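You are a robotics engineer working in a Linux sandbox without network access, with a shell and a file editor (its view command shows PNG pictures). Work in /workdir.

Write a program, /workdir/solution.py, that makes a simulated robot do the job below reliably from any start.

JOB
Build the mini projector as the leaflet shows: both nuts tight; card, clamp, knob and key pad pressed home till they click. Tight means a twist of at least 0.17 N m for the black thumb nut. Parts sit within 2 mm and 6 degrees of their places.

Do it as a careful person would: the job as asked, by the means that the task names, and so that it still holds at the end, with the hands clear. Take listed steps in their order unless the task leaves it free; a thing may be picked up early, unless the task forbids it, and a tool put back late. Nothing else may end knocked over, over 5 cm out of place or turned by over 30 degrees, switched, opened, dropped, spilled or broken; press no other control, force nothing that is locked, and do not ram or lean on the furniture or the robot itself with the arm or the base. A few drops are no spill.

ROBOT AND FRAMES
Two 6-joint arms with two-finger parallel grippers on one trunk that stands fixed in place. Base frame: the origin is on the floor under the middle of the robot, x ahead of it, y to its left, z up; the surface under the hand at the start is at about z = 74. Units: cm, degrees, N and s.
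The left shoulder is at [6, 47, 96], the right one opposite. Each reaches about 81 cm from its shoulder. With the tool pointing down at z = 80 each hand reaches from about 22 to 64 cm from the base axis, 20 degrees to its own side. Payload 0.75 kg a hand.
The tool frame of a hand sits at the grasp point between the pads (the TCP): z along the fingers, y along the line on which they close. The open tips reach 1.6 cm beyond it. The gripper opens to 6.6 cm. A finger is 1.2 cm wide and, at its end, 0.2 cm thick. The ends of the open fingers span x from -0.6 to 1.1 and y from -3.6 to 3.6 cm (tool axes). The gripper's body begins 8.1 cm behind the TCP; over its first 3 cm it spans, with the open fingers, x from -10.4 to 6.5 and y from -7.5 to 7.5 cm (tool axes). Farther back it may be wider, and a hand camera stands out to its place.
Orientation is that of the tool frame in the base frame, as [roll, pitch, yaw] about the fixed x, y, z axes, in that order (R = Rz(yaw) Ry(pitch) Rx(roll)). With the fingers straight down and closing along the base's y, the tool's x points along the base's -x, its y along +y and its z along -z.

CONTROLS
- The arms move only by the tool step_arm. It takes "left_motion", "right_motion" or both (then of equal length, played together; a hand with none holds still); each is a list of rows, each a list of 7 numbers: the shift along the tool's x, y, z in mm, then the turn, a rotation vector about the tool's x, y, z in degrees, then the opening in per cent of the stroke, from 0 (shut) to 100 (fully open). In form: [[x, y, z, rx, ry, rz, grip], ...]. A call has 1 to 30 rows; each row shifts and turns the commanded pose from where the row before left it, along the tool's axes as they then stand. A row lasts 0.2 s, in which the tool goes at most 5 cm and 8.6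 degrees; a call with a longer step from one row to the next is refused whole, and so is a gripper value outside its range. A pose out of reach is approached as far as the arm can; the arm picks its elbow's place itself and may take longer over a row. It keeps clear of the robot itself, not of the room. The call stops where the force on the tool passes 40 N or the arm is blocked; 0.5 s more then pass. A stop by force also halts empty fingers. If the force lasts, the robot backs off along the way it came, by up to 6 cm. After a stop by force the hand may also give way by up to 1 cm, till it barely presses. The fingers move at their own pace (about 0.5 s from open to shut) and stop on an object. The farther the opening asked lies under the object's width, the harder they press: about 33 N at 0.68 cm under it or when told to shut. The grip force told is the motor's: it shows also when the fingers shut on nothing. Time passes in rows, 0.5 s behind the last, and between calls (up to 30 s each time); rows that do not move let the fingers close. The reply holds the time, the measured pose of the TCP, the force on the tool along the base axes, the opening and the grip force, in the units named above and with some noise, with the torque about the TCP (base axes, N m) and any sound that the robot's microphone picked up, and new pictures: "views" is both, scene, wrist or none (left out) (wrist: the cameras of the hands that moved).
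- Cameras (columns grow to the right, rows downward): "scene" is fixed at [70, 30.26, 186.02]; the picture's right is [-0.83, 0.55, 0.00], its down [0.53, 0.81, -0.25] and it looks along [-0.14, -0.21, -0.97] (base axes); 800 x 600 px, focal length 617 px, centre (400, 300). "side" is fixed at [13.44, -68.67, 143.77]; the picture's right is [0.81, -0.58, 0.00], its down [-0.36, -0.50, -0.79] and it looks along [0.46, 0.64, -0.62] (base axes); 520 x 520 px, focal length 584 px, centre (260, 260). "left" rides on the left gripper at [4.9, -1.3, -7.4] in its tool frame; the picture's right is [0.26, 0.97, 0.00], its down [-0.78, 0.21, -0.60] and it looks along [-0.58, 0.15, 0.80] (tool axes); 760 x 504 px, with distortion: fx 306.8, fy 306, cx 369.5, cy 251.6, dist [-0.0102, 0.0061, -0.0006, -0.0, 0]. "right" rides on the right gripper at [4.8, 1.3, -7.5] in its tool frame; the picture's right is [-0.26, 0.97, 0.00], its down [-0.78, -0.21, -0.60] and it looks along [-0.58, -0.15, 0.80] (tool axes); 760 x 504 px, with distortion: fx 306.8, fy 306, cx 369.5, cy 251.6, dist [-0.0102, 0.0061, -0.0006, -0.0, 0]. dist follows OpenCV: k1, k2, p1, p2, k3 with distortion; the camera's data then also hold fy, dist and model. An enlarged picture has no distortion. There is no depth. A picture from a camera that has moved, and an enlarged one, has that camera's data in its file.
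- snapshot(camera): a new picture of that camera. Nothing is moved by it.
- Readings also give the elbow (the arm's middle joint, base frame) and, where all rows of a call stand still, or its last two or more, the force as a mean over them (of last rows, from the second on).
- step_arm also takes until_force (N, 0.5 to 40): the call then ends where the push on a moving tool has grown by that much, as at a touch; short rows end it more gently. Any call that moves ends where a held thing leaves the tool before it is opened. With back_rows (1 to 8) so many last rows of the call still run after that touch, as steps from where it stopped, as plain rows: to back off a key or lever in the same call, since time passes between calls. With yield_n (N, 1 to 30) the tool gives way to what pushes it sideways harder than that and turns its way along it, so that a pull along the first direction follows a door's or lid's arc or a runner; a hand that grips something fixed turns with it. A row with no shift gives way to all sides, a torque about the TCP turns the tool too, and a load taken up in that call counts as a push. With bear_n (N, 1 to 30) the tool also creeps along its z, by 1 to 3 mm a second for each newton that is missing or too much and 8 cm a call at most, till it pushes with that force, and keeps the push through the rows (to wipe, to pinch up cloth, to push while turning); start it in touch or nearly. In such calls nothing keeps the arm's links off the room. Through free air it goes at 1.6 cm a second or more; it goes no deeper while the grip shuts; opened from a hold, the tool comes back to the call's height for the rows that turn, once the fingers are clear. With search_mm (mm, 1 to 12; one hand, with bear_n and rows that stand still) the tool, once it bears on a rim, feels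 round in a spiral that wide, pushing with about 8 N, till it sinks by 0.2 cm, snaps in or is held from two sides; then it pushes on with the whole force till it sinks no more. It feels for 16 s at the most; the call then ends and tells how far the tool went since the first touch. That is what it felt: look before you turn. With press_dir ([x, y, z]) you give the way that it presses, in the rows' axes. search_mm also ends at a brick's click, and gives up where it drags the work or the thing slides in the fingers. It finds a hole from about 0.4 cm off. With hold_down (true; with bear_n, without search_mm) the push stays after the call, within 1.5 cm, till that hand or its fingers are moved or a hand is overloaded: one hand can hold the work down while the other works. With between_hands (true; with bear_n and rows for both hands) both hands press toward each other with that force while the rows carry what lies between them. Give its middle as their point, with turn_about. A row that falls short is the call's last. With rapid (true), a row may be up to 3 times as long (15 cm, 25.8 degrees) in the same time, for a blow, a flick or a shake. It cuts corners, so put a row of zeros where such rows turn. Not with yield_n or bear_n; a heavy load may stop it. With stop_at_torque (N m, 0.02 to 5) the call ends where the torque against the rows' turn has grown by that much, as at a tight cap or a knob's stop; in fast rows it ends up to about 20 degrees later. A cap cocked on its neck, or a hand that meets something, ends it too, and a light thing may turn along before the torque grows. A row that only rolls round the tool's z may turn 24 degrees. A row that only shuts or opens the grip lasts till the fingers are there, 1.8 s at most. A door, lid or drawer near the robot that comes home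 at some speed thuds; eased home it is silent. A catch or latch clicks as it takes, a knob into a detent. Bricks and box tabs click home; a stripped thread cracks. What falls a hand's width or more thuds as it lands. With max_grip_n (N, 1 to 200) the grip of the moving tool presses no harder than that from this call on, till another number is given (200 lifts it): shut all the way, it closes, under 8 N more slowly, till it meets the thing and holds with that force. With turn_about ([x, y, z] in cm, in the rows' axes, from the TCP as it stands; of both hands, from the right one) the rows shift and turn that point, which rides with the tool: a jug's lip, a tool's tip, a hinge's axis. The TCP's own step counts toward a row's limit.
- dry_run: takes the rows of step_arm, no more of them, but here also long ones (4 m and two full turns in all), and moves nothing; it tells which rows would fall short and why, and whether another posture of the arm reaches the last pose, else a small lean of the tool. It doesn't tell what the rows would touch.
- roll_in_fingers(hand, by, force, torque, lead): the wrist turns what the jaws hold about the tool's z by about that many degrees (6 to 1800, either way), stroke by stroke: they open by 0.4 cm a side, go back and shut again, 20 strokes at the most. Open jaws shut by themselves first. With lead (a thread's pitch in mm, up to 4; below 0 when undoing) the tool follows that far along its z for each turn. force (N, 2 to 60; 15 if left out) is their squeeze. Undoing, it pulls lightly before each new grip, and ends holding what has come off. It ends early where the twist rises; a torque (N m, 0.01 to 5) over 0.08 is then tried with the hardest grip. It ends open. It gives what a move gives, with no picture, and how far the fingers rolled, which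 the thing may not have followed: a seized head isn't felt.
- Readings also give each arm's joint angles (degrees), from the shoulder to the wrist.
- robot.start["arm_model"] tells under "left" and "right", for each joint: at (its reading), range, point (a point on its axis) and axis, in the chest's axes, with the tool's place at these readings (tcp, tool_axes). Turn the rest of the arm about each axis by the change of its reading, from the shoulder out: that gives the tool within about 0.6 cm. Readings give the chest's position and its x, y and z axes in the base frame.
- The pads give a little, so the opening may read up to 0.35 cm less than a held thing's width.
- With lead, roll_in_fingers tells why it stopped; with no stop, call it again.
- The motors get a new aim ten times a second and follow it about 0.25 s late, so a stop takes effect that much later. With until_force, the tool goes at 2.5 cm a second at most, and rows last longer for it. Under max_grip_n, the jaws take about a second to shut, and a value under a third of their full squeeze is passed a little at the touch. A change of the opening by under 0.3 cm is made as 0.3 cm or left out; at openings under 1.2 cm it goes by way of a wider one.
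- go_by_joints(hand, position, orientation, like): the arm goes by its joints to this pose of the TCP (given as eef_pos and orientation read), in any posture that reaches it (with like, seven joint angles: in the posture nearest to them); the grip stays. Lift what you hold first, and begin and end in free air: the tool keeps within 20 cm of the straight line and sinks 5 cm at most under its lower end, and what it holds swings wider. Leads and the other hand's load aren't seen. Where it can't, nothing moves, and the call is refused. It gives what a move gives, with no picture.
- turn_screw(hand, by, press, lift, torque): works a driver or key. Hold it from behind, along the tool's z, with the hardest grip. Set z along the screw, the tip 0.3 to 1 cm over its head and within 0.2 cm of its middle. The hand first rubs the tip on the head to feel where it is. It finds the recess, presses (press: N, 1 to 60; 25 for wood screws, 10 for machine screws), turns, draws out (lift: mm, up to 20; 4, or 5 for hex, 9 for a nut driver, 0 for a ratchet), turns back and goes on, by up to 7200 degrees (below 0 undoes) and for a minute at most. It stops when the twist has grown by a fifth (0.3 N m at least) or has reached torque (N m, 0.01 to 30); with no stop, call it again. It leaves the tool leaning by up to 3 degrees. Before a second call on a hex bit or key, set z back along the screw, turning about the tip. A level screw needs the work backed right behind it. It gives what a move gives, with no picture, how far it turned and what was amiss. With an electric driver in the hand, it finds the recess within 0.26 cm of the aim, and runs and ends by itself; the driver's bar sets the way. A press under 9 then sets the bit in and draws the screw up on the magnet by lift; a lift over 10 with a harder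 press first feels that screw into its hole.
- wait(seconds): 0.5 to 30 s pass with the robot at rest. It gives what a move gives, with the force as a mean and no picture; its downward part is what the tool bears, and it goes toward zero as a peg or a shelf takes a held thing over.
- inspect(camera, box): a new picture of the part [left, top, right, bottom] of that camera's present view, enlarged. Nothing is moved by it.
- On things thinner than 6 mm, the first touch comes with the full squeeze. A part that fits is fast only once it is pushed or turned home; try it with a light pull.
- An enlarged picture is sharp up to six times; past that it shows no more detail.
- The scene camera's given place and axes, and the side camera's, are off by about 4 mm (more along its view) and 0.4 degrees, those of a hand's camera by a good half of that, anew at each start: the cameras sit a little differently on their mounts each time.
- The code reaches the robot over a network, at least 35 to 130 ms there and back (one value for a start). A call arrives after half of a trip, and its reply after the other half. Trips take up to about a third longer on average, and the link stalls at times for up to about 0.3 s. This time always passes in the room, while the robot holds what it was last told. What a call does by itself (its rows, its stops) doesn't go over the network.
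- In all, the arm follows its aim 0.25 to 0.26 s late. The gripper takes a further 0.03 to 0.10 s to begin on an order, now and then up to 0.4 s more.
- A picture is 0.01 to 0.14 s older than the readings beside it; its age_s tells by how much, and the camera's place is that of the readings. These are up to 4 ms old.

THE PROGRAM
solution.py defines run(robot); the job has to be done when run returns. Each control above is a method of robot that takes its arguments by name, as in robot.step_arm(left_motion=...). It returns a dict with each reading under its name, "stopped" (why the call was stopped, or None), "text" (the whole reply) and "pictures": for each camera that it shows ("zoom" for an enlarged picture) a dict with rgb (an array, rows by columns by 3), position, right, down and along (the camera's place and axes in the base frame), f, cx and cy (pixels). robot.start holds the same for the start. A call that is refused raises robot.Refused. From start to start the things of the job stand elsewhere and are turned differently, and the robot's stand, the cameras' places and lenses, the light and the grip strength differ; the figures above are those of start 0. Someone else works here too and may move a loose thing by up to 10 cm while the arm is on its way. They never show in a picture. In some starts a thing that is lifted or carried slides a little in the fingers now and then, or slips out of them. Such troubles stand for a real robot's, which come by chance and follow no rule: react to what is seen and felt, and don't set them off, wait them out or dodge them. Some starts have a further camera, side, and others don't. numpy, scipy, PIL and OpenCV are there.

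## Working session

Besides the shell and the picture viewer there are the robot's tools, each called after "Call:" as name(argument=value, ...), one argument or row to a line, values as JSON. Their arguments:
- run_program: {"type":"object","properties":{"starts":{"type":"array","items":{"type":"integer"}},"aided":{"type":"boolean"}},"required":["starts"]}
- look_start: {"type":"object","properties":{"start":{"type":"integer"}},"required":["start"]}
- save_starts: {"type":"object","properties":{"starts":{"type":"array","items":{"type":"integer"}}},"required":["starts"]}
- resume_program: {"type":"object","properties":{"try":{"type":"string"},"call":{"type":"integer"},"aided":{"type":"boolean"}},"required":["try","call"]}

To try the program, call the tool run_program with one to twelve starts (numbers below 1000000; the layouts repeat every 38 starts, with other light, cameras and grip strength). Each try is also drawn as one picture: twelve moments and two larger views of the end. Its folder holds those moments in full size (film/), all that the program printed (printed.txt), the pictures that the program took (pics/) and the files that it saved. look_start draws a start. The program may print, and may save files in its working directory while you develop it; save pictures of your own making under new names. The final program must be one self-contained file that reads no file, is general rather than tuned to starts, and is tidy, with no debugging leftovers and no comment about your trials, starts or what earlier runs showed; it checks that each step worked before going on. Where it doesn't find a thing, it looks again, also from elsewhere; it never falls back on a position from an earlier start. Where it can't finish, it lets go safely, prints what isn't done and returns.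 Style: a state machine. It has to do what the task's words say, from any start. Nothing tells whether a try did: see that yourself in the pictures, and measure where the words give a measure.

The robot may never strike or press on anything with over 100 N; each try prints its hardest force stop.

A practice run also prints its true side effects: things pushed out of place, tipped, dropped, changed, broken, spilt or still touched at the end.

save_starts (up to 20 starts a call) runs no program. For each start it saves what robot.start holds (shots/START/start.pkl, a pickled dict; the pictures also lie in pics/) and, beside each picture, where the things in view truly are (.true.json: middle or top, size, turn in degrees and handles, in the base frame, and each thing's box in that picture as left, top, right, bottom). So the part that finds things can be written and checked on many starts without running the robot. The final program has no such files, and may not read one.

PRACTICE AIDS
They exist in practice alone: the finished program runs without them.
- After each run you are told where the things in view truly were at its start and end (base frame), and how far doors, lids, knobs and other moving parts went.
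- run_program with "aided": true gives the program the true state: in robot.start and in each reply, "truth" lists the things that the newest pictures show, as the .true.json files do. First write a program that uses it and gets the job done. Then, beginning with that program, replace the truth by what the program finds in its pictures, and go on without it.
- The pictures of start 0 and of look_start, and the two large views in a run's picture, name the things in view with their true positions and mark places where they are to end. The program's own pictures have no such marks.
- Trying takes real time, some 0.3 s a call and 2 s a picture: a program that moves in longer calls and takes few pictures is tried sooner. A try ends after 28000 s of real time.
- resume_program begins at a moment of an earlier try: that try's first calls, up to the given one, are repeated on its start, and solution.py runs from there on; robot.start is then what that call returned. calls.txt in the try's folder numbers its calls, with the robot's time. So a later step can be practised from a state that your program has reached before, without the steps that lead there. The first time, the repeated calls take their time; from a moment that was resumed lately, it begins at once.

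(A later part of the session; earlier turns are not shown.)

```bash
cd /workdir; cat src/80_job.py
```

```text
# ---------------------------------------------------------------- the job, as a state machine

IN_HAND = np.diag(np.square([0.12, 0.04, 0.12, 1.2 * DEG, 2.5 * DEG, 1.2 * DEG]))
SET_FREE, NUDGED = spread(0.12, 0.12, 2, 2), spread(0.07, 0.003, 0.02, 0.4)
ROCKING = ((2.5, 0.12), (4.5, 0.22), (7.0, 0.32))
CATCH = {None: 0.0, "click": 0.2, "screw": 0.55}
STROKE, TIGHT = 160.0, 0.17
MOST_TROUBLES = 40


class Job:
    """Each state is a method that returns the next one."""

    def __init__(self, robot):
        self.robot, self.world = robot, World(robot)
        self.planner, self.arms = Planner(self.world), self.world.arms
        self.chassis, self.bench = self.world.named("chassis"), None
        self.steps, self.troubles, self.fumbles = list(LEAFLET_STEPS), 0, 0
        self.arm = self.thing = self.leg = self.step = self.host = self.turned = None

    def run(self):
        state = self.survey
        while state:
            note("state", self, state.__name__)
            try:
                state = state()
            except (Trouble, self.robot.Refused) as trouble:
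                print("%s: %s" % (state.__name__, trouble))
                self.troubles += 1
                state = self.recover if self.troubles < MOST_TROUBLES + 5 else None
        print("not done: " + ", ".join(step.name for step in self.steps) if self.steps else "the projector is built")

    @property
    def holding(self):
        return self.thing is not None and self.thing.held

    @property
    def seating(self):
        return self.step is not None and self.leg.final

    # -- moving about

    def carried(self, arm):
        return [thing for thing in self.world.things if thing.parent is arm.tool]

    def travel(self, arm, pose):
        """Goes by the joints between two high poses, drawing the hand in and up as far as it takes to pass everything."""
        if arm.adrift:
            arm.jump(arm.pose)
        start, end = inverse(arm.hand, arm.pose), inverse(arm.hand, pose)
        if np.isnan([start, end]).any():
            raise Trouble("a pose is out of reach")
        load = self.carried(arm)
        parts = [(shape, inv(arm.pose) @ T) for shape, T in arm.hand_items()] + [(thing.shape, thing.local) for thing in load]
        obstacles, tucked = self.world.obstacles(*load), np.array([0, -5, 92, 0, 93, 0])

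        def pose_at(t, tuck):
            q = start + t * (end - start)
            return forward(arm.hand, q + tuck * math.sin(math.pi * t) ** 0.7 * (tucked - q) * (0, 1, 1, 1, 1, 0))

        best = (-np.inf, 0)
        for tuck in (0, 0.15, 0.35, 0.65, 1):
            poses = [pose_at(t, tuck) for t in np.linspace(0, 1, 21)]
            distance, angle = np.sum([gap(*pair) for pair in zip(poses, poses[1:])], axis=0)
            tests = np.linspace(0, 1, 3 + int(distance / 2 + angle / 20))[1:-1]
            room = min(clearance(shape, pose_at(t, tuck) @ T, obstacles, 0.8) for t in tests for shape, T in parts)
            best = max(best, (room, -tuck, max(distance / 3.5, angle / 7)))
            if room >= 0.8 or distance < 3:
                break
        count = 1 + int(1.3 * best[2])
        eased = np.linspace(0, 1, count + 1)[1:]
        arm.glide([pose_at(min(1.0, 0.35 * t + 0.65 * t * t * (3 - 2 * t)), -best[1]) for t in eased] + [pose])

    def headroom(self, arm):
        """How far the hand, with what it holds, has to rise before it can travel."""
        return TRAVEL_HEIGHT - min([apply(arm.pose, HAND_CORNERS)[:, 2].min()] + [
            apply(thing.pose, thing.shape.vertices)[:, 2].min() for thing in self.carried(arm)])

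    def rise(self, arm):
        if self.headroom(arm) > 0.5:
            arm.glide(line(arm.pose, raised(arm.pose, self.headroom(arm))))

    def park(self, arm):
        if not arm.parked:
            pose = tool_down(14, -72 * MIRROR[arm.hand], 106, -70 * MIRROR[arm.hand])
            if arm.aim is None:
                arm.jump(pose)
            else:
                self.rise(arm)
                self.travel(arm, pose)
            arm.parked = True

    def take_over(self, hand):
        """Makes this hand the working one; the other gets out of its way."""
        for arm in self.arms.values():
            if arm.hand != hand:
                self.park(arm)
        self.arm = self.arms[hand]
        self.rise(self.arm)

    def viewpoint(self, arm, point, distance, swing=0.0):
        """A pose from which the hand's camera sees a place, turned by swing from facing away from the shoulder; or None."""
        bearing = math.atan2(*(point - SHOULDER[arm.hand])[1::-1]) / DEG
        for lean in (0, 15, 30):
            pose = turn(2, bearing) @ turn(1, -lean) @ turn(2, swing) @ turn(1, 180)
            sight = pose[:3, :3] @ unit([-0.3, 0, 1])
            pose[:3, 3] = point - distance * sight - pose[:3, :3] @ arm.mount[:3, 3]
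            if strain(arm.hand, pose) < 2.5 and clearance(PALM, pose, self.world.obstacles(), 2.5) > 2:
                return pose
        return None

    def peer(self, arm, point, distance, swing=0.0):
        """Brings a hand's camera to see a place; False if it cannot get there."""
        pose = self.viewpoint(arm, point, distance, swing)
        if pose is not None:
            if not self.carried(arm):
                arm.grip = FULL_OPENING
            self.travel(arm, pose)
        return pose is not None

    def look(self, thing, slacks):
        """Measures a thing, after the thing it sits in. Returns the picture, and which of them is not there."""
        view = self.world.view(self.arm.hand, thing.centre, thing.shape.radius + 2)
        host_seen = not thing.host or self.world.measure(view, thing.host, slacks)
        if thing.host and host_seen and self.world.measure(view, thing, SNUG, 0.22) or self.world.measure(view, thing, slacks):
            return view, None
        return view, thing if host_seen else thing.host

    def audit(self):
        moved = self.world.audit()
        if moved:
            raise Trouble("the %s has been moved" % moved[0].name)

    # -- finding things

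    def calibrate(self):
        """A hand looks at a large thing from several sides, which shows the errors of its joints and camera."""
        arm = self.arm
        large = [t for t in self.world.things if t.known and t.kind.large and t.name != "leaflet" and not t.parent]
        target = min(large, key=lambda t: np.linalg.norm(t.centre - SHOULDER[arm.hand]) - 15 * (t is self.chassis), default=None)
        for swing, distance in ((-70, 27), (0, 29), (70, 24)) if target else ():
            if self.peer(arm, target.centre, distance, swing):
                view = self.world.view(arm.hand)
                self.world.measure_fingers(view, arm)
                for thing in sorted(large, key=lambda t: t is not target):
                    if view.inside(view.project(thing.centre), 40) and np.linalg.norm(thing.centre - target.centre) < 30:
                        self.world.measure(view, thing, WIDE, 0.35)
        arm.calibrated = True
        return self.choose

    def survey(self):
        """Both arms stand aside and the scene camera looks the table over."""
        for arm in self.arms.values():
            self.park(arm)
        self.world.discover("scene")
        if self.needed():
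            self.world.discover("scene", tumbled=True)
        for thing in self.world.things:
            thing.sought = False
        return self.sweep if self.needed() else self.choose

    def needed(self):
        """The things still to be worked with whose place is not known."""
        names = {step.name for step in self.steps} | {self.chassis.name}
        return [thing for thing in self.world.things if (thing.name in names or thing.sought) and not thing.known and not thing.seated]

    def sweep(self):
        """The hands look for what the scene camera could not see."""
        for x, y in ((24, 14), (24, -14), (25, 42), (25, -38), (45, 25), (45, -25), (62, 18), (62, -18), (60, 50), (58, -42)):
            self.take_over("left" if y > 0 else "right")
            if not self.arm.calibrated:
                self.calibrate()
            if self.peer(self.arm, np.array([x + 4, y, TABLE]), 32, math.copysign(min(70, 4 * (55 - abs(y))), y) * (x < 30)):
                self.world.discover(self.arm.hand, tumbled=self.troubles > 0)
            if not self.needed():
                return self.choose
        raise Trouble("cannot find the " + ", ".join(thing.name for thing in self.needed()))

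    # -- deciding

    def choose(self):
        """Picks the next errand: clearing the bench, setting the chassis there, or the leaflet's next step."""
        if not self.steps or self.troubles >= MOST_TROUBLES:
            return self.let_go if self.holding else self.finish
        if self.needed():
            return self.survey
        if self.turned is not None:
            self.take_over(self.leg.hand)
            return self.screw
        legs = self.carry_on() if self.holding else self.prepare() or self.next_step()
        if not legs:
            if self.holding:
                return self.let_go
            raise Trouble("no way to take the " + self.thing.name)
        self.leg = legs[0]
        note("plan", self, legs)
        self.take_over(self.leg.hand)
        return self.carry if self.holding else self.approach if self.arm.calibrated else self.calibrate

    def prepare(self):
        """The legs of the next carry that sets up the work place, if there is one."""
        self.step = self.host = None
        if len(self.steps) < len(LEAFLET_STEPS):
            return []
        if self.bench is None:
            self.bench = self.planner.bench(self.chassis)
        loose, hits = self.planner.in_the_way(self.bench[None])
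        moving = gap(self.chassis.pose, self.bench)[0] > 3 or gap(self.chassis.pose, self.bench)[1] > 12
        self.world.reserved = [(Shape([box(13, 10, (0, 7), GREY, True)], 5), self.bench)]
        for self.thing, hit in zip(loose, hits[:, 0]):
            if self.thing.moves < 2 and (hit and moving or self.planner.shut_in(self.thing, self.bench)):
                legs = self.planner.aside(self.thing)[1]
                if legs:
                    return legs
        self.thing, self.world.reserved = self.chassis, []
        if moving and not hits.any() and self.chassis.moves < 2:
            return self.planner.to_table(self.chassis, self.bench[None], np.zeros(1))[1]
        return []

    def next_step(self):
        self.step = self.steps[0]
        self.host = self.world.named(self.step.host)
        (_, legs), self.thing = min(((self.planner.to_seat(thing, self.step, self.host), thing) for thing in self.world.things
                                     if thing.name == self.step.name and not thing.seated), key=lambda plan: plan[0][0])
        return legs

    def carry_on(self):
        """The legs for a thing that is already in the hand: on to its goal, or else down on the table."""
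        legs = []
        if self.step and self.fumbles < 2:
            legs = self.planner.to_seat(self.thing, self.step, self.host)[1]
        elif self.thing is self.chassis:
            legs = self.planner.to_table(self.chassis, self.bench[None], np.zeros(1))[1]
        if not legs and self.fumbles < 4:
            self.step, legs = None, self.planner.aside(self.thing)[1]
        return legs

    # -- taking

    def approach(self):
        """Goes to where the camera sees the part from close by, and checks that the plan still holds."""
        arm, thing, grip = self.arm, self.thing, self.leg.grip
        arm.grip = min(FULL_OPENING, grip.span + 0.1 + self.leg.spare)
        pose = thing.pose @ grip.pose @ shift(z=-7.5)
        pose = raised(pose, max(0.0, TRAVEL_HEIGHT - apply(pose, HAND_CORNERS)[:, 2].min()))
        if strain(arm.hand, pose) > 20 or clearance(PALM, pose, self.world.obstacles()) < 0.8:
            pose = raised(thing.pose @ grip.pose, lift_for(thing.shape, thing.pose))
        self.travel(arm, pose)
        before = thing.pose
        view, gone = self.look(thing, WIDE)
        if gone:
            self.world.forget(gone)
            self.world.discover(arm.hand)
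            raise Trouble("the %s is not where it was" % gone.name)
        self.audit()
        distance, angle = gap(before, thing.pose)
        flipped = not thing.parent and thing.kind.twins[-1][0, 0] > -0.5 and thing.kind.twins is not ROUND and self.world.turned_round(view, thing)
        return self.choose if flipped or distance > 2 or angle > 10 else self.grasp

    def grasp(self):
        """Looks once more from just above the part, sinks round it and shuts the fingers."""
        arm, thing, grip = self.arm, self.thing, self.leg.grip
        pose = thing.pose @ grip.pose
        clear = apply(thing.pose, thing.shape.vertices)[:, 2].max() - apply(pose, PINCH)[2]
        above = raised(pose, max(clear + 2 * RUN_IN, min(lift_for(thing.shape, thing.pose), arm.pose[2, 3] - pose[2, 3])))
        arm.line_up(raised(pose, clear), line(arm.pose, above) * (gap(arm.pose, above)[0] > 1.5) + line(above, raised(pose, clear + 2 * RUN_IN)))
        if self.look(thing, NARROW)[1] or gap(pose, thing.pose @ grip.pose)[0] > 0.6:
            raise Trouble("the %s has moved" % thing.name)
        pose = thing.pose @ grip.pose
        arm.creep(raised(pose, clear), 0.4, 0.5)
        arm.creep(raised(pose, clear), -clear, 0.3, until_force=15)
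        if np.linalg.norm(arm.miss(pose)[:2]) > 0.25 or not -0.12 < arm.miss(pose)[2] < 0.25:
            arm.settle(pose)
        if np.linalg.norm(arm.miss(pose)) > 0.45:
            raise Trouble("the fingers do not get down to the " + thing.name)
        arm.set_grip(grip.width - 0.9, max_grip_n=200)
        note("grip", self)
        if not max(grip.width - 0.45, 0.15) < arm.opening < grip.span + 0.25:
            raise Trouble("the fingers did not close on the " + thing.name)
        turned = np.clip((grip.span - arm.opening - 0.1) / (grip.span - grip.width), 0, 1) if grip.span > grip.width else 1.0
        thing.attach(arm.tool, arm.pose @ squared(inv(arm.pose) @ thing.pose, grip, turned), IN_HAND * (9 if grip.span > grip.width else 1))
        thing.grip, self.fumbles = grip, 0
        return self.lift

    def lift(self):
        arm, thing = self.arm, self.thing
        overhang = PLATFORM.high[0] + 1 - apply(thing.pose, thing.shape.vertices)[:, 0].min()
        first = shift(max(0.0, overhang), 0, 1.8) @ arm.pose
        arm.glide(line(arm.pose, first, 0.8) + line(first, raised(first, max(0.0, self.headroom(arm) - 1.8))))
        if self.leg.grip.span > self.leg.grip.width or thing.kind.large:
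            self.check_hold(self.world.view(arm.hand, thing.centre, thing.shape.radius + 2))
        return self.carry

    def fingers_full(self):
        return self.arm.opening > max(self.thing.grip.width - 0.55, 0.12)

    def check_hold(self, view):
        if not self.fingers_full():
            raise Trouble("the %s has left the fingers" % self.thing.name)
        if not self.world.measure(view, self.thing, NARROW + ((0.8, 30),), 0.2):
            raise Trouble("the %s does not show in the fingers" % self.thing.name)

    # -- placing

    def goal(self):
        """The tool pose that would put the held part in its place."""
        goal = self.leg.goal
        if self.seating:
            goal = min((self.host.pose @ self.step.seat @ twin for twin in self.thing.kind.twins), key=lambda T: gap(T, goal)[1])
        return goal @ inv(self.thing.local)

    def close_view(self):
        return self.world.view(self.arm.hand, self.thing.centre, 12 if self.thing.kind.large else 6.5)

    def sight(self, host_in_view=True):
        """One picture for both the held part and the place it goes to."""
        view = self.close_view()
        self.check_hold(view)
        if self.seating and host_in_view:
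            self.sight_work(view)

    def sight_work(self, view):
        if not self.world.measure(view, self.chassis, NARROW):
            self.world.forget(self.chassis)
            raise Trouble("the %s is not where it was" % self.chassis.name)
        if self.host is not self.chassis:
            self.world.measure(view, self.host, SNUG)

    def carry(self):
        """Brings the part over its goal. If it has slid in the fingers, the plan is made anew."""
        arm, thing = self.arm, self.thing
        pose = raised(self.goal(), lift_for(thing.shape, self.leg.goal))
        beside = [shift(*side * pose[:2, 1]) @ pose for side in (13, -13)] if self.seating and thing.kind.large else [pose]
        self.travel(arm, min(beside, key=lambda T: strain(arm.hand, T) + gap(T, arm.pose)[0] / 30))
        self.sight()
        if not self.seating:
            self.audit()
        distance, angle = gap(inv(squared(thing.local, thing.grip)), self.leg.grip.pose)
        if (distance > 0.45 or angle > 8) and self.fumbles < 3:
            self.fumbles += 0.5
            return self.choose
        if len(beside) > 1:
            arm.glide(line(arm.pose, raised(self.goal(), lift_for(thing.shape, self.leg.goal))))
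        return self.insert if self.seating else self.set_down

    def height(self):
        """How far the held part's foot is above its place."""
        return -self.arm.miss(self.goal(), self.thing.local[:3, 3])[2]

    def way_down(self, gate):
        """Poses that bring the held part squarely over a gate and down toward it."""
        arm = self.arm
        above = raised(gate, max(arm.pose[2, 3] - gate[2, 3], 2 * RUN_IN))
        return line(arm.pose, above) + line(above, raised(gate, 2 * RUN_IN))

    def set_down(self):
        arm, goal = self.arm, self.goal()
        arm.line_up(goal, self.way_down(goal), 0.0)
        arm.creep(goal, 0.3, 0.5)
        arm.creep(goal, -0.3)
        return self.release

    def insert(self):
        """Lowers the part into its seat. If it cannot be rocked in, it is lifted and aimed anew."""
        arm, depth, large = self.arm, self.step.depth, self.thing.kind.large
        arm.heard = ""
        for attempt in range(4):
            mouth = 5.6 if large and not attempt else depth
            gate = raised(self.goal(), mouth)
            arm.line_up(gate, self.way_down(gate), 0.5 if large else 1.0)
            self.sight(not large)
            gate = raised(self.goal(), mouth)
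            for height, gain in ((2.2, 0.5), (1.2, 0.4), (0.75, 0.5), (0.35, 0.4), (-0.5, 0.0)):
                if height + depth - mouth < arm.height - 0.3:
                    arm.creep(gate, height + depth - mouth, gain)
            note("descend", self, self.height(), depth, arm.miss(self.goal(), self.thing.local[:3, 3]))
            if self.height() < depth - 0.35 and self.step.finish != "screw":
                arm.creep(gate, -mouth - 0.25)
            if self.work_in():
                return self.press if self.step.finish == "click" else self.release
        raise Trouble("the %s does not enter its seat" % self.thing.name)

    def work_in(self):
        """Rocks the part down, more firmly while it sticks. True if a picture then shows it at the bottom."""
        arm, catch, level = self.arm, CATCH[self.step.finish], 0
        for _ in range(9):
            if self.height() < catch + 0.12 or level == len(ROCKING):
                self.world.measure(self.close_view(), self.thing, NARROW)
                if self.height() < catch + 0.2 or level == len(ROCKING):
                    break
            if "snap" in arm.heard:
                break
            before, (force, size) = self.height(), ROCKING[level]
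            arm.rock(raised(self.goal(), max(catch, before - 0.3)), force, size if before > self.step.depth - 0.4 else min(size, 0.15))
            note("rock", self, level, before)
            level += self.height() > before - 0.15
        return "snap" in arm.heard or self.height() < (self.step.depth - 0.2 if self.step.finish else 0.2)

    def press(self):
        """Pushes the part home through the grip, harder and harder until it clicks."""
        arm = self.arm
        pose = raised(arm.pose, -max(0.0, min(self.height(), 0.25)))
        for force in (10, 15, 20):
            note("press", self, force, self.height())
            if "snap" in arm.heard:
                break
            arm.send([arm.leaning(pose, force)] * 2)
        note("press", self, 0, self.height())
        return self.release

    def release(self):
        arm, thing = self.arm, self.thing
        if self.seating:
            arm.send([arm.leaning(arm.pose, 0)])
            thing.attach(self.host, thing.pose, SET_FREE)
            self.chassis.loosen(NUDGED)
        else:
            self.world.lay(thing, thing.pose)
            thing.fade(0.0, spread(0.4, 0.02, 0.1, 3))
            thing.moves += 1
        if self.seating and self.step.finish == "screw":
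            self.turned = 0.0
            return self.screw
        self.withdraw(self.leg.grip.span + (0.5 if self.seating else 1.0))
        if self.seating and self.step.finish == "click" and "snap" not in arm.heard:
            return self.push_home
        return self.verify if self.seating else self.choose

    def withdraw(self, opening):
        arm = self.arm
        arm.set_grip(opening)
        arm.glide(line(arm.pose, raised(arm.pose, max(5.0, self.headroom(arm))), 1.5))

    def round_nut(self):
        """The tool pose with the fingers round the nut on its stud, and the wrist at the start of a stroke."""
        pose = shift(*apply(self.host.pose, self.step.seat[:3, 3])) @ turn(0, 180) @ shift(z=-TIP - 0.55)
        return pose @ turn(2, -STROKE - MIRROR[self.arm.hand] * self.arm.angles(pose)[5]) @ shift(-0.1)

    def regrip(self):
        """Opens the fingers, winds the wrist back, looks where the stud is now and takes the nut anew."""
        arm = self.arm
        arm.set_grip(3.8)
        if arm.miss(self.round_nut())[2] < -2:
            self.travel(arm, raised(self.round_nut(), 6))
            self.sight_work(self.close_view())
            arm.glide(line(arm.pose, self.round_nut(), 1.0))
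        else:
            arm.play(arm.roll_rows(-STROKE - arm.roll, 24))
        self.chassis.loosen(NUDGED * 9)
        self.sight_work(self.close_view())
        pose = self.round_nut()
        arm.glide([pose] * 2)
        for _ in range(3):
            if np.linalg.norm(arm.miss(pose)) > 0.13:
                arm.settle(pose)
        arm.set_grip(0)
        if not self.leg.grip.width - 0.45 < arm.opening < self.leg.grip.width + 0.25:
            self.turned = None
            self.world.forget(self.thing)
            raise Trouble("the nut is not on its stud")

    def screw(self):
        """Runs the nut down stroke by stroke till the twist stops the wrist, then makes sure of that twist."""
        arm, limit = self.arm, TIGHT + 0.05
        for _ in range(14):
            self.regrip()
            stopped = arm.play(arm.roll_rows(2 * STROKE, 24 if self.turned < 1400 else 9), stop_at_torque=limit)
            self.turned += arm.roll + STROKE
            note("stroke", self, self.turned, stopped)
            for _ in range(4 if stopped and self.fingers_full() else 0):
                arm.play(arm.roll_rows(2.5, 1.25) + arm.rows_to([arm.aim] * 2))
                note("stroke", self, self.turned, "")
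                if arm.twist > limit + 0.03:
                    self.withdraw(3.8)
                    return self.verify
            if stopped and self.turned > 1800:
                limit = max(TIGHT, limit - 0.02)
        raise Trouble("the nut does not get tight")

    def push_home(self):
        """Presses on the part's top with the shut fingertips until it clicks."""
        arm, thing = self.arm, self.thing
        self.look(thing, NARROW)
        top = apply(thing.pose, (0, 0, thing.shape.high[2]))
        bearing = math.atan2(*(top - SHOULDER[arm.hand])[1::-1]) / DEG
        pose = min((shift(*top) @ turn(2, bearing) @ turn(1, -lean) @ turn(2, heading(thing.pose) + quarter - bearing) @ turn(1, 180)
                    @ shift(-TIP_MIDDLE, 0, -TIP) for lean in (0, 10, 20) for quarter in (0, 180)), key=lambda T: strain(arm.hand, T))
        arm.grip = 0.0
        self.travel(arm, raised(pose, 5))
        arm.line_up(pose, self.way_down(pose))
        arm.creep(pose, 0.4, 0.5)
        arm.creep(pose, -0.2)
        for force in (14, 20, 25, 29, 33):
            stopped = arm.play(arm.rows_to([arm.leaning(pose, force)] * 2))
            note("press", self, force, -arm.miss(pose)[2])
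            if stopped or "snap" in arm.heard:
                break
        arm.send([arm.leaning(arm.pose, 0)])
        arm.grip = 3.0
        arm.glide(line(arm.pose, raised(pose, 5), 1.5))
        return self.verify

    def verify(self):
        """Looks whether the part sits in its place, from other sides too if the first picture does not tell."""
        arm, thing, best = self.arm, self.thing, 0.0
        seat = self.step.seat @ min(thing.kind.twins, key=lambda T: gap(self.step.seat @ T, thing.local)[1])
        for swing in (None, 60, -60, 0):
            if swing is None or self.peer(arm, thing.centre, 22, swing):
                view = self.close_view()
                self.world.measure(view, self.chassis, SNUG if thing.kind.large else NARROW)
                snug, loose = self.world.sits(view, thing, self.host.pose @ seat)
                best = max(best, snug)
                if snug > max(0.25, loose.merit - 0.07) or (self.turned or 0) > 1400:
                    best = 1.0
                    break
                if loose.merit > max(0.3, 2 * best):
                    thing.attach(self.host, loose.pose, spread(0.2, 0.2, 3, 3))
                    raise Trouble("the %s does not sit right" % thing.name)
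        if best < 0.22:
            self.world.forget(thing)
            raise Trouble("the %s does not show in its seat" % thing.name)
        thing.attach(self.host, self.host.pose @ seat, spread(0.025, 0.01, 0.2, 0.3))
        thing.seated, self.turned = True, None
        if self.steps.pop(0).name == "cover":
            self.world.close_up(self.chassis)
        return self.choose

    # -- when something went wrong

    def recover(self):
        """Gets the hand clear. What it still holds, it keeps."""
        arm, thing = self.arm, self.thing
        if arm is None:
            return self.choose
        arm.set_grip(arm.grip)
        if self.holding and not self.fingers_full():
            self.world.forget(thing)
        if self.carried(arm):
            self.fumbles += 1
        else:
            arm.set_grip(max(arm.grip, arm.opening + 0.6), max_grip_n=200)
        if self.leg and thing:
            thing.shunned.append((self.leg.hand, self.leg.grip.pose))
        self.rise(arm)
        return self.choose

    def let_go(self):
        """Lowers what is held till it touches a free part of the table, and opens the fingers."""
        thing = self.thing
        self.take_over(thing.parent.parent.hand)
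        arm = self.arm
        spots = np.array([(x, y) for x in range(24, 60, 3) for y in range(-36, 46, 3)], float)
        poses = np.array([shift(*spot - thing.centre[:2]) @ arm.pose for spot in spots])
        room = np.minimum(self.world.room(spots, thing) - thing.shape.radius, 4)
        self.travel(arm, poses[np.argmax(room - strain(arm.hand, poses))])
        low = raised(arm.pose, self.headroom(arm) - (TRAVEL_HEIGHT - TABLE) - 0.3)
        arm.play(arm.rows_to(arm.aims_along([arm.angles(pose) for pose in line(arm.pose, low, 1.0)])), until_force=12)
        self.world.forget(thing)
        arm.set_grip(arm.opening + 1.0)
        self.rise(arm)
        return self.choose

    def finish(self):
        for arm in self.arms.values():
            self.park(arm)


def run(robot):
    Job(robot).run()
```

```bash
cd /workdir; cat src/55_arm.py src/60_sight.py
```

```text
# ---------------------------------------------------------------- arms

RUN_IN = 1.2


class Trouble(Exception):
    """A step did not work out; the state machine looks again and retries."""


def pose_of(reply, hand):
    T = shift(*reply[hand + "_eef_pos"])
    T[:3, :3] = Rotation.from_euler("xyz", reply[hand + "_orientation"], degrees=True).as_matrix()
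    return T


def line(A, B, step=2.5):
    """Poses from A (left out) to B, slowing toward the end."""
    distance, angle = gap(A, B)
    count = math.ceil(1.5 * max(distance / step, angle / 6.0, 0.1))
    return [blend(A, B, 1 - (1 - (i + 1) / count) ** 1.5) for i in range(count)]


class Arm:
    """Moves the true tool pose, making up for the joints' offsets, sag and friction."""

    SAG = np.array([0.0, -0.115, -0.14, -0.8, -0.8, 0.0])
    FRICTION = np.array([0.25, 0.7, 0.4, 0.12, 0.15, 0.3])
    STICKY = np.array([0.2, 0.2, 0.2, 0.06, 0.06, 0.3])
    RUN_UP = np.array([0.35, 0.4, 0.35, 0.25, 0.25, 0.6])
    STIFFNESS = np.array([2.0, 4.3, 2.1, 0.43, 1.0, 0.3])
    WRIST = np.array([0, 0, 0, 1, 1, 1])
    FLEX = spread(0.025, 0.025, 0.1, 0.06)

    def __init__(self, robot, belief, hand):
        self.robot, self.hand = robot, hand
        self.joints = Joints(belief, hand)
        self.tool = Frame(belief, self.joints, np.eye(4), self.FLEX)
        self.aim, self.grip, self.heard = None, FULL_OPENING, ""
        self.way, self.bias, self.slant, self.height = np.ones(6), np.zeros(3), np.zeros(6), 0.0
        self.calibrated = self.parked = False
        self.adrift = True
        self.take(robot.start)
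        self.mount = inv(pose_of(robot.start, hand)) @ camera_pose(robot.start["pictures"][hand])
        self.camera = Frame(belief, self.tool, self.mount, spread(0.2, 0.25, 0.15, 0.15))

    @property
    def pose(self):
        return self.tool.pose

    @property
    def roll(self):
        return MIRROR[self.hand] * self.joints.read[5]

    def hand_items(self):
        return [(jaws(round(self.opening, 1)), self.pose), (PALM, self.pose)]

    def link_items(self):
        frames = link_frames(self.hand, self.joints.read)
        return [(UPPER_LINK, frames[1]), (FORE_LINK, frames[2])]

    def take(self, reply):
        self.reply, self.opening = reply, reply[self.hand + "_opening"]
        self.force = np.array(reply.get(self.hand + "_mean force", reply[self.hand + "_contact_force"]))
        self.twist = -pose_of(reply, self.hand)[:3, 2] @ reply[self.hand + "_wrist_torque"]
        self.heard += reply["text"]
        read = inverse(self.hand, pose_of(reply, self.hand))
        told = np.delete(reply[self.hand + "_joint angles"], 2)
        self.follow(read if np.abs(read - told).max() < 3 else told)
        if reply["stopped"]:
            sag = self.SAG * gravity_torques(self.hand, self.joints.read)
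            self.aim = forward(self.hand, self.joints.read + sag - np.clip(sag, -self.FRICTION, self.FRICTION))
            self.bias, self.adrift = np.zeros(3), True
        return reply

    def follow(self, read):
        before = self.joints.pose
        self.joints.take(read)
        distance, angle = gap(before, self.joints.pose)
        keep = math.exp(-distance / 25 - angle / 60)
        self.tool.fade(keep, self.FLEX)
        self.tool.local = from_twist(keep * to_twist(self.tool.local))

    def angles(self, pose):
        """The joint readings at which the tool truly has this pose."""
        q = inverse(self.hand, pose @ inv(self.tool.local))
        if np.isnan(q).any():
            raise Trouble("a pose is out of reach")
        return q - self.joints.offsets - Joints.BENDING * gravity_torques(self.hand, q)

    def aim_for(self, q):
        """The pose to command so that the joints, turning the way they do, come to rest at these readings."""
        return shift(*self.bias) @ forward(self.hand, q + self.SAG * gravity_torques(self.hand, q) + self.FRICTION * self.way)

    def row(self, step):
        self.aim = self.aim @ from_twist(step)
        return [*step[:3] * 10, *step[3:] / DEG, min(100.0, 100 * self.grip / FULL_OPENING)]

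    def rows_to(self, aims):
        rows = []
        for target in aims:
            distance, angle = gap(self.aim, target)
            for left in range(math.ceil(max(distance / 4.8, angle / 8.3, 0.5)), 0, -1):
                rows.append(self.row(to_twist(inv(self.aim) @ target) / left))
        return rows

    def roll_rows(self, degrees, pace):
        count = math.ceil(abs(degrees) / pace)
        return [self.row(np.r_[0, 0, 0, 0, 0, degrees / count * DEG]) for _ in range(count)]

    def play(self, rows, **options):
        """Runs rows; returns why they were stopped, if they were."""
        self.parked = False
        for first in range(0, len(rows), 30):
            motion = {self.hand + "_motion": np.array(rows[first:first + 30]).tolist()}
            if self.take(self.robot.step_arm(**motion, **options))["stopped"]:
                break
        return self.reply["stopped"]

    def send(self, aims, **options):
        if self.play(self.rows_to(aims), **options):
            raise Trouble("the %s arm %s" % (self.hand, self.reply["stopped"]))

    def jump(self, pose):
        """Goes by the joints through free air. That makes the commanded pose known again, as it is not after a stop."""
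        q, self.bias = self.angles(pose), np.zeros(3)
        aim = self.aim_for(q)
        angles = Rotation.from_matrix(aim[:3, :3]).as_euler("xyz", degrees=True)
        reply = self.robot.go_by_joints(hand=self.hand, position=aim[:3, 3].tolist(), orientation=angles.tolist(),
                                        like=np.insert(q, 2, 0).tolist())
        self.aim, self.adrift = aim, False
        self.take(reply)

    def aims_along(self, path):
        """Commands for a path of joint readings. A joint that would have to turn back only a little stays."""
        expected, aims = self.joints.read, []
        for q in path:
            moves = ((q - expected) * self.way > 0) | (np.abs(q - expected) > self.STICKY)
            self.way = np.where(moves, np.sign(q - expected), self.way)
            expected = np.where(moves, q, expected)
            aims.append(self.aim_for(expected))
        return aims

    def glide(self, poses, **options):
        """Follows true tool poses."""
        self.send(self.aims_along([self.angles(pose) for pose in poses]), **options)

    def leaning(self, pose, force):
        """The command that keeps the tool at a pose while it bears straight down with this force."""
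        q = self.angles(pose)
        torques = -force * jacobian(self.hand, q)[2] / 100
        self.way = np.where(np.abs(torques) > 0.3 * self.STIFFNESS * self.FRICTION, np.sign(torques), self.way)
        return self.aim_for(q + torques / self.STIFFNESS)

    def slanted(self, gate, height):
        return self.angles(raised(gate, height)) - np.clip(height / RUN_IN, 0, 1.4) * self.slant

    def line_up(self, gate, path, scale=1.0):
        """Follows a path to above a gate pose and starts down toward it. Each joint gets a run-up, so that it
        keeps turning one way from here on and its friction stays the same."""
        natural = self.angles(gate) - self.angles(raised(gate, RUN_IN))
        way = np.where(np.abs(natural) > 0.06, np.sign(natural), self.way)
        self.slant, self.height = scale * way * np.maximum(self.RUN_UP - np.abs(natural), 0), 1.5 * RUN_IN
        aims = self.aims_along([self.angles(pose) - 1.4 * self.slant for pose in path + [raised(gate, self.height)]])
        self.way = way
        self.creep(gate, RUN_IN, 0.8, aims)

    def creep(self, gate, height, gain=0.0, lead=(), **options):
        """Sinks to this height over the gate, and learns with this gain how far the tool falls short of its aim."""
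        heights = np.linspace(self.height, height, 1 + max(2, math.ceil(abs(self.height - height) / 0.35)))[1:]
        self.height = height
        self.send([*lead] + [self.aim_for(self.slanted(gate, h)) for h in heights], **options)
        error = forward(self.hand, self.slanted(gate, height))[:3, 3] - forward(self.hand, self.joints.read)[:3, 3]
        note("servo", self, error)
        if np.linalg.norm(error) < (1.2 if lead else 0.7):
            self.bias = np.clip(self.bias + gain * error, -0.9, 0.9)

    def settle(self, pose):
        """Makes up for most of what the tool misses a pose by, but for no more than a few millimetres."""
        error = self.angles(pose) - self.joints.read
        error *= min(0.8, 0.4 / max(1e-6, np.linalg.norm(self.miss(pose))))
        way = np.where(np.abs(error) > self.STICKY, np.sign(error), self.way)
        change = np.where(error * way > 0, error, 0) + self.FRICTION * (way - self.way)
        self.way = way
        self.send([forward(self.hand, inverse(self.hand, self.aim) + change)] * 2)
        note("servo", self, self.miss(pose))

    def rock(self, pose, force, size):
        """Bears down at a pose while the wrist circles the tips by up to size (cm) and twists them to and fro."""
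        q = inverse(self.hand, self.leaning(pose, force)) - self.FRICTION * self.way * self.WRIST
        self.way, aims = self.way * (1 - self.WRIST), []
        for k, share in enumerate(np.r_[np.linspace(0.25, 1, 7), np.ones(6), 0.7, 0.4, 0]):
            swing = np.array([0, 0, 0, math.cos(k), math.sin(k), math.sin(1.4 * k)])
            reach = self.FRICTION + size / DEG / np.array([1, 1, 1, HAND_LENGTH * max(0.5, math.sin(q[4] * DEG)), HAND_LENGTH, 5.5])
            aims.append(forward(self.hand, q + share * swing * reach))
        self.send(aims)

    def miss(self, pose, point=(0, 0, TIP)):
        """How far a point that rides on the tool is from where this tool pose would put it."""
        return apply(pose, point) - apply(self.pose, point)

    def set_grip(self, opening, **options):
        self.grip = min(max(opening, 0.0), FULL_OPENING)
        self.send([self.aim] * 2, **options)


# ---------------------------------------------------------------- what is where

ON_TABLE = spread(3.0, 0.02, 0.1, 20)
TUMBLED = spread(3.0, 0.3, 5, 20)
IN_HOLDER = spread(0.05, 0.02, 0.8, 0.8)
SNUG, NARROW, WIDE = ((0.05, 0.5),), ((0.05, 0.5), (0.5, 6)), ((0.15, 1.5), (0.9, 12))


def model_error(ray, radius):
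    """The covariance that blur and small faults of a model leave in a pose, for a thing of this size at this ray."""
    blur = 0.008 + 0.0006 * np.linalg.norm(ray)
    cov = np.diag(np.square([blur] * 3 + [0.08 * DEG + blur / radius] * 3))
    cov[:3, :3] += np.outer(ray, ray) * (blur / radius) ** 2
    cov[3:, 3:] += (np.eye(3) - np.outer(unit(ray), unit(ray))) * (1.5 * blur / radius) ** 2
    return cov


class Thing(Frame):
    def __init__(self, belief, name):
        super().__init__(belief, None, np.eye(4), np.zeros((6, 6)))
        self.become(name)
        self.found = self.seated = self.sought = False
        self.grip, self.moves, self.shunned = None, 0, []

    def become(self, name):
        self.name, self.kind, self.shape = name, KINDS[name], KINDS[name].shape

    @property
    def host(self):
        return self.parent if isinstance(self.parent, Thing) else None

    @property
    def held(self):
        return self.parent is not None and not self.host

    @property
    def known(self):
        return self.found and (not self.host or self.host.known)

    @property
    def centre(self):
        return apply(self.pose, self.shape.centre)


class World:
    """The things on the table, and the looks that find them and keep the arms' calibration."""

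    def __init__(self, robot):
        self.robot, self.belief = robot, Belief()
        self.arms = {hand: Arm(robot, self.belief, hand) for hand in HANDS}
        self.cameras = {hand: arm.camera for hand, arm in self.arms.items()}
        self.cameras["scene"] = Frame(self.belief, None, camera_pose(robot.start["pictures"]["scene"]), spread(0.4, 0.8, 0.4, 0.4))
        self.things = [Thing(self.belief, name) for name in list(KINDS) + list(PAIRS) if name != "projector"]
        self.table, self.reserved = np.zeros((0, 2), np.float32), []
        for holder in self.things:
            for name, site in holder.kind.sites:
                thing = next(t for t in self.missing() if t.name == name)
                thing.attach(holder, site, IN_HOLDER)
                thing.found = True

    def named(self, name):
        return next(thing for thing in self.things if thing.name == name)

    def missing(self):
        return [thing for thing in self.things if not thing.found]

    def riders(self, frame):
        return [thing for thing in self.things if thing.found and thing.rides_on(frame)]

    def load(self, thing):
        """What rides on a thing, as (shape, pose in the thing's frame)."""
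        return [(rider.shape, inv(thing.pose) @ rider.pose) for rider in self.riders(thing)]

    def forget(self, thing):
        thing.attach(None, thing.pose, TUMBLED)
        thing.found, thing.seated, thing.sought = False, False, True

    def close_up(self, chassis):
        """Once the cover is on, the chassis and all that it holds count as one thing."""
        self.things = [thing for thing in self.things if not thing.rides_on(chassis)]
        chassis.become("projector")

    def obstacles(self, *without):
        left_out = [thing for frame in without for thing in [frame] + self.riders(frame)]
        return [(PLATFORM, np.eye(4))] + [(t.shape, t.pose) for t in self.things if t.known and t not in left_out]

    def occluders(self, view, *without):
        items = self.obstacles(*without)
        for arm in self.arms.values():
            items += arm.hand_items() + ([] if arm.camera is view.camera else arm.link_items())
        return items

    def room(self, points, *without):
        """How far places on the table (... x 2) are from every thing and from the table's edge."""
        points = np.concatenate([points, np.zeros(points.shape[:-1] + (1,))], -1)
        sides = ConvexHull(self.table).equations
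        room = -(points[..., :2] @ sides[:, :2].T + sides[:, 2]).max(-1) - 1
        for shape, pose in self.obstacles(*without) + self.reserved:
            points[..., 2] = apply(pose, shape.centre)[2]
            outside = np.abs(apply(inv(pose), points) - shape.centre) - (shape.high - shape.centre)
            room = np.minimum(room, np.linalg.norm(np.maximum(outside, 0), axis=-1))
        return room

    def view(self, eye, centre=None, radius=0.0):
        """A new picture from a camera, enlarged round a place if one is given."""
        picture, camera = self.robot.start["pictures"][eye], self.cameras[eye]
        size = np.array(picture["rgb"].shape[1::-1])
        low, span = np.zeros(2), size
        if centre is not None:
            whole = View(picture, camera)
            span = size * np.clip(2 * max(radius, 5.6) * whole.scale_at(centre) / size[1], 1 / 6, 1)
            low = np.clip(whole.project(centre) - span / 2, 0, size - span)
        corners = [int(round(v)) for v in (*low, *(low + span))]
        return View(self.robot.inspect(camera=eye, box=corners)["pictures"]["zoom"], camera)

    # -- measuring known things

    def lever(self, camera, frame, shape):
        """How the error terms move a shape, about its centre, as the camera sees it."""
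        return adjoint(shift(*-apply(frame.pose, shape.centre))) @ (frame.sway() - camera.sway())

    def doubt(self, camera, frame, shape):
        H = self.lever(camera, frame, shape)
        return H @ self.belief.cov @ H.T

    def absorb(self, camera, frame, shape, found):
        """Feeds what a fit adds to its prior into the filter. A thing that has clearly moved is loosened first."""
        posterior = np.linalg.inv(found.cov)
        noise = np.linalg.inv(posterior - 0.999 * np.linalg.inv(found.prior))
        seen = offset(shape, frame.pose, found.start) + noise @ posterior @ offset(shape, found.start, found.pose)
        noise = noise + model_error(apply(frame.pose, shape.centre) - camera.pose[:3, 3], shape.radius)
        if isinstance(frame, Thing) and seen @ np.linalg.solve(self.doubt(camera, frame, shape) + noise, seen) > 30:
            frame.loosen(spread(0.5, 0.5, 5, 5) if frame.parent else spread(0.5, 0.01, 0.05, 5))
        self.belief.update(self.lever(camera, frame, shape), seen, noise)

    def measure(self, view, thing, slacks=((0.1, 1),), least=0.27):
        """Fits a known thing in a view, allowing in turn for each slack (cm, degrees). True if it was seen."""
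        others, riders, tried = self.occluders(view, thing), self.load(thing), []
        for move, spin in slacks:
            free = spread(move, move, spin, spin) if thing.parent else spread(move, 0.05, 0.3, spin)
            if thing.held:
                pivot = adjoint(shift(*-thing.centre) @ thing.parent.pose @ shift(*PINCH))
                free = pivot @ np.diag(np.square([move, move / 3, move, spin * DEG / 3, spin * DEG, spin * DEG / 3])) @ pivot.T
            prior = 1.5 * self.doubt(view.camera, thing, thing.shape) + free
            tried.append(fit(view, thing.shape, thing.pose, prior, others, riders))
            if tried[-1].merit > least + 0.15:
                break
        found = max(tried, key=lambda f: f.merit * (1 - 0.15 * tried.index(f)))
        note("measure", thing, view, found)
        if found.merit > least:
            self.absorb(view.camera, thing, thing.shape, found)
        return found.merit > least

    def turned_round(self, view, thing):
        """Whether a lopsided thing on the table fits the view better the other way round."""
        others, prior = self.occluders(view, thing), spread(0.25, 0.05, 0.5, 3)
        flipped = shift(*thing.centre) @ turn(2, 180) @ shift(*-thing.centre) @ thing.pose
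        as_is, other = (fit(view, thing.shape, pose, prior, others) for pose in (thing.pose, flipped))
        if other.merit > as_is.merit + 0.03:
            self.enter(thing, view.camera, other)
        return other.merit > as_is.merit + 0.03

    def sits(self, view, thing, seat):
        """How well a view shows a thing in its seat, and the best fit that is free to leave the seat."""
        others, riders = self.occluders(view, thing), self.load(thing)
        doubt = 1.5 * self.doubt(view.camera, thing.host, thing.host.shape)
        lever = adjoint(shift(*thing.host.centre - apply(seat, thing.shape.centre)))
        snug, loose = (fit(view, thing.shape, seat, lever @ doubt @ lever.T + free, others, riders)
                       for free in (spread(0.04, 0.03, 0.8, 0.8), spread(0.3, 0.5, 8, 8)))
        note("verify", thing, view, snug, loose, offset(thing.shape, seat, loose.pose))
        return snug.merit, loose

    def audit(self):
        """Checks with the scene camera that nothing on the table has been moved. Returns what has."""
        view, moved = self.view("scene"), []
        cloth = np.linalg.norm(view.departure[..., 1:], axis=2) < 0.12
        for thing in self.things:
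            if thing.found and not thing.parent and thing.name != "leaflet":
                body = cv2.erode(silhouette(view, [(thing.shape, thing.pose)]).astype(np.uint8), np.ones((5, 5), np.uint8)) > 0
                note("audit", thing, (cloth & body).sum(), body.sum())
                if (cloth & body).sum() > 8 + 0.06 * body.sum():
                    before = thing.pose
                    if not self.measure(self.view("scene", thing.centre, thing.shape.radius + 2), thing, WIDE):
                        self.forget(thing)
                    if not thing.found or gap(before, thing.pose)[0] > 0.8:
                        moved.append(thing)
        return moved

    def measure_fingers(self, view, arm):
        """The fingers in the hand's own picture show how its camera is mounted."""
        shape = jaws(round(arm.opening, 2))
        prior = 1.5 * self.doubt(view.camera, arm.tool, shape) + spread(0.02, 0.02, 0.1, 0.1)
        found = fit(view, shape, arm.pose, prior)
        note("fingers", arm, view, found)
        if found.merit > 0.4:
            self.absorb(view.camera, arm.tool, shape, found)

    # -- finding missing things

    def free_pixels(self, view):
        """Where the view shows the table with nothing known before it."""
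        slab = Shape([Solid([(x, y, z) for x, y in self.table for z in (TABLE, TABLE + 0.1)], CLOTH, True)], 20)
        grid = pixel_grid((0, 0), view.size // 4 + 1) * 4
        places = view.on_plane(grid.reshape(-1, 2), TABLE)
        sides = slab.planes[np.abs(slab.planes[:, 2]) < 0.5]
        on_table = ((places @ sides[:, :3].T + sides[:, 3]).max(1) < -1).reshape(grid.shape[:2])
        on_table = np.kron(on_table, np.ones((4, 4), bool))[:view.size[1], :view.size[0]]
        margin = int(0.35 * view.scale_at(view.on_plane(view.size / 2, TABLE)) + 0.5)
        return on_table & ~silhouette(view, self.occluders(view), margin)

    def blobs(self, view, least):
        """Unexplained patches of at least this area (square cm), as (pixel, radius in cm)."""
        marked = (np.linalg.norm(view.departure[..., 1:], axis=2) > 0.19) & self.free_pixels(view)
        marked = cv2.morphologyEx(marked.astype(np.uint8), cv2.MORPH_OPEN, np.ones((3, 3), np.uint8))
        _, _, stats, middles = cv2.connectedComponentsWithStats(marked)
        found = []
        for (_, _, width, height, area), uv in zip(stats[1:], middles[1:]):
            scale = view.scale_at(view.on_plane(uv, TABLE))
            if area > least * scale ** 2:
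                found.append((uv, math.hypot(width, height) / 2 / scale))
        return found

    def guesses(self, view, direction, radius, names, tumbled):
        """What the blob in this direction may be, as (merit, name, fit, contents)."""
        def ground(z):
            return view.on_plane(view.project(direction), z)

        large = KINDS[names[0]].large
        small = view.shrunk(min(1.0, (2.0 if large else 5.5) / view.scale_at(ground(TABLE))))
        matcher, drawn = Matcher(small, self.free_pixels(small)), []
        reach = int((0.4 * radius + 0.7) * small.scale_at(ground(TABLE)))
        for name in names:
            kind, contents = KINDS[name], self.load(self.named(name))
            for rest, load in itertools.product(kind.rests if tumbled else kind.rests[:kind.usual],
                                                [contents, []] if name == "cradle" and contents else [contents]):
                span = 360 // sum(np.allclose((rest @ twin)[2, :3], rest[2, :3]) for twin in kind.twins)
                for yaw in range(-20, 21, 5) if name == "leaflet" else range(0, span, 15):
                    pose = turn(2, yaw) @ rest
                    centre = apply(pose, kind.shape.centre)
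                    pose = shift(*ground(centre[2]) - centre) @ pose
                    drawn.append((*matcher.slide([(kind.shape, np.eye(4))] + load, pose, reach), name, load))
        drawn.sort(key=lambda entry: -entry[0])
        chosen, others = [], self.occluders(view)
        for gain, pose, name, load in drawn:
            alike = [T for _, T, n, _ in chosen if n == name]
            fresh = all(gap(T, pose @ twin)[1] > 35 for T in alike for twin in KINDS[name].twins)
            if gain > 0.6 * drawn[0][0] > 0 and len(chosen) < 6 and len(alike) < 3 and fresh:
                chosen.append((gain / drawn[0][0], pose, name, load))
        results = []
        for share, pose, name, load in chosen:
            shape = KINDS[name].shape
            pose = matcher.slide([(shape, np.eye(4))] + load, pose, reach // 2)[1]
            centre = apply(pose, shape.centre)
            H = adjoint(shift(*-centre)) @ view.camera.sway()
            errors, ray = np.sqrt(np.diag(H @ self.belief.cov @ H.T)), np.r_[centre - view.pose[:3, 3], 0, 0, 0]
            prior = spread(*[0.5 if large else 0.2] * 2, (4 if tumbled else 0.5) + errors[3:5].max() / DEG, 6)
            found = fit(view, shape, pose, prior + np.outer(ray, ray) * (errors[2] / ray[2]) ** 2, others, load, 2)
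            colours = likeness(view, shape, found.pose, others + [(s, found.pose @ T) for s, T in load])
            note("guess", name, view, found, share, colours)
            results.append((found.merit * (0.5 + 0.5 * share) * (0.6 + 0.4 * colours), name, found, load))
        return results

    def lay(self, thing, pose):
        """Notes that a thing lies on the table, in the rest nearest to this pose."""
        twin, k = min(itertools.product(thing.kind.twins, range(len(thing.kind.rests))),
                      key=lambda pair: np.linalg.norm(thing.kind.rests[pair[1]][2, :3] - (pose @ pair[0])[2, :3]))
        level = turn(2, heading(pose @ twin @ inv(thing.kind.rests[k]))) @ thing.kind.rests[k] @ inv(twin)
        level = shift(*(apply(pose, thing.shape.centre) - apply(level, thing.shape.centre))[:2]) @ level
        thing.attach(None, level, ON_TABLE if k < thing.kind.usual and thing.name != "leaflet" else TUMBLED)
        thing.found = True

    def enter(self, thing, camera, found):
        self.lay(thing, found.pose)
        self.absorb(camera, thing, thing.shape, found)

    def discover(self, eye, tumbled=False):
        """Looks for the missing things among what a camera shows on the table."""
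        view = self.view(eye)
        if eye == "scene" and not len(self.table):
            self.table = cv2.convexHull(table_outline(view).astype(np.float32))[:, 0]
        for least, wanted in ((150, lambda t: t.name == "leaflet"), (40, lambda t: t.kind.large),
                              (1.2, lambda t: not t.kind.large), (1.2, lambda t: not t.kind.large)):
            names = list(dict.fromkeys(t.name for t in self.missing() if wanted(t)))
            guesses = []
            for uv, radius in self.blobs(view, least) if names else []:
                place = view.on_plane(uv, TABLE + 1.5)
                if least > 100:
                    guesses += self.guesses(view, place, radius, names, False)
                elif radius < 9 or least > 10:
                    guesses += self.guesses(self.view(eye, place, radius + 4), place, radius, names, tumbled)
            for merit, name, found, contents in sorted(guesses, key=lambda guess: -guess[0]):
                thing = next((t for t in self.missing() if t.name == name), None)
                if thing and merit > 0.2 and found.pose[0, 3] > 17 and clearance(thing.shape, found.pose, self.obstacles()[1:]) > -0.3:
                    note("enter", name, view, found, merit)
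                    self.enter(thing, view.camera, found)
                    for absent in [] if contents else self.riders(thing):
                        self.forget(absent)
```

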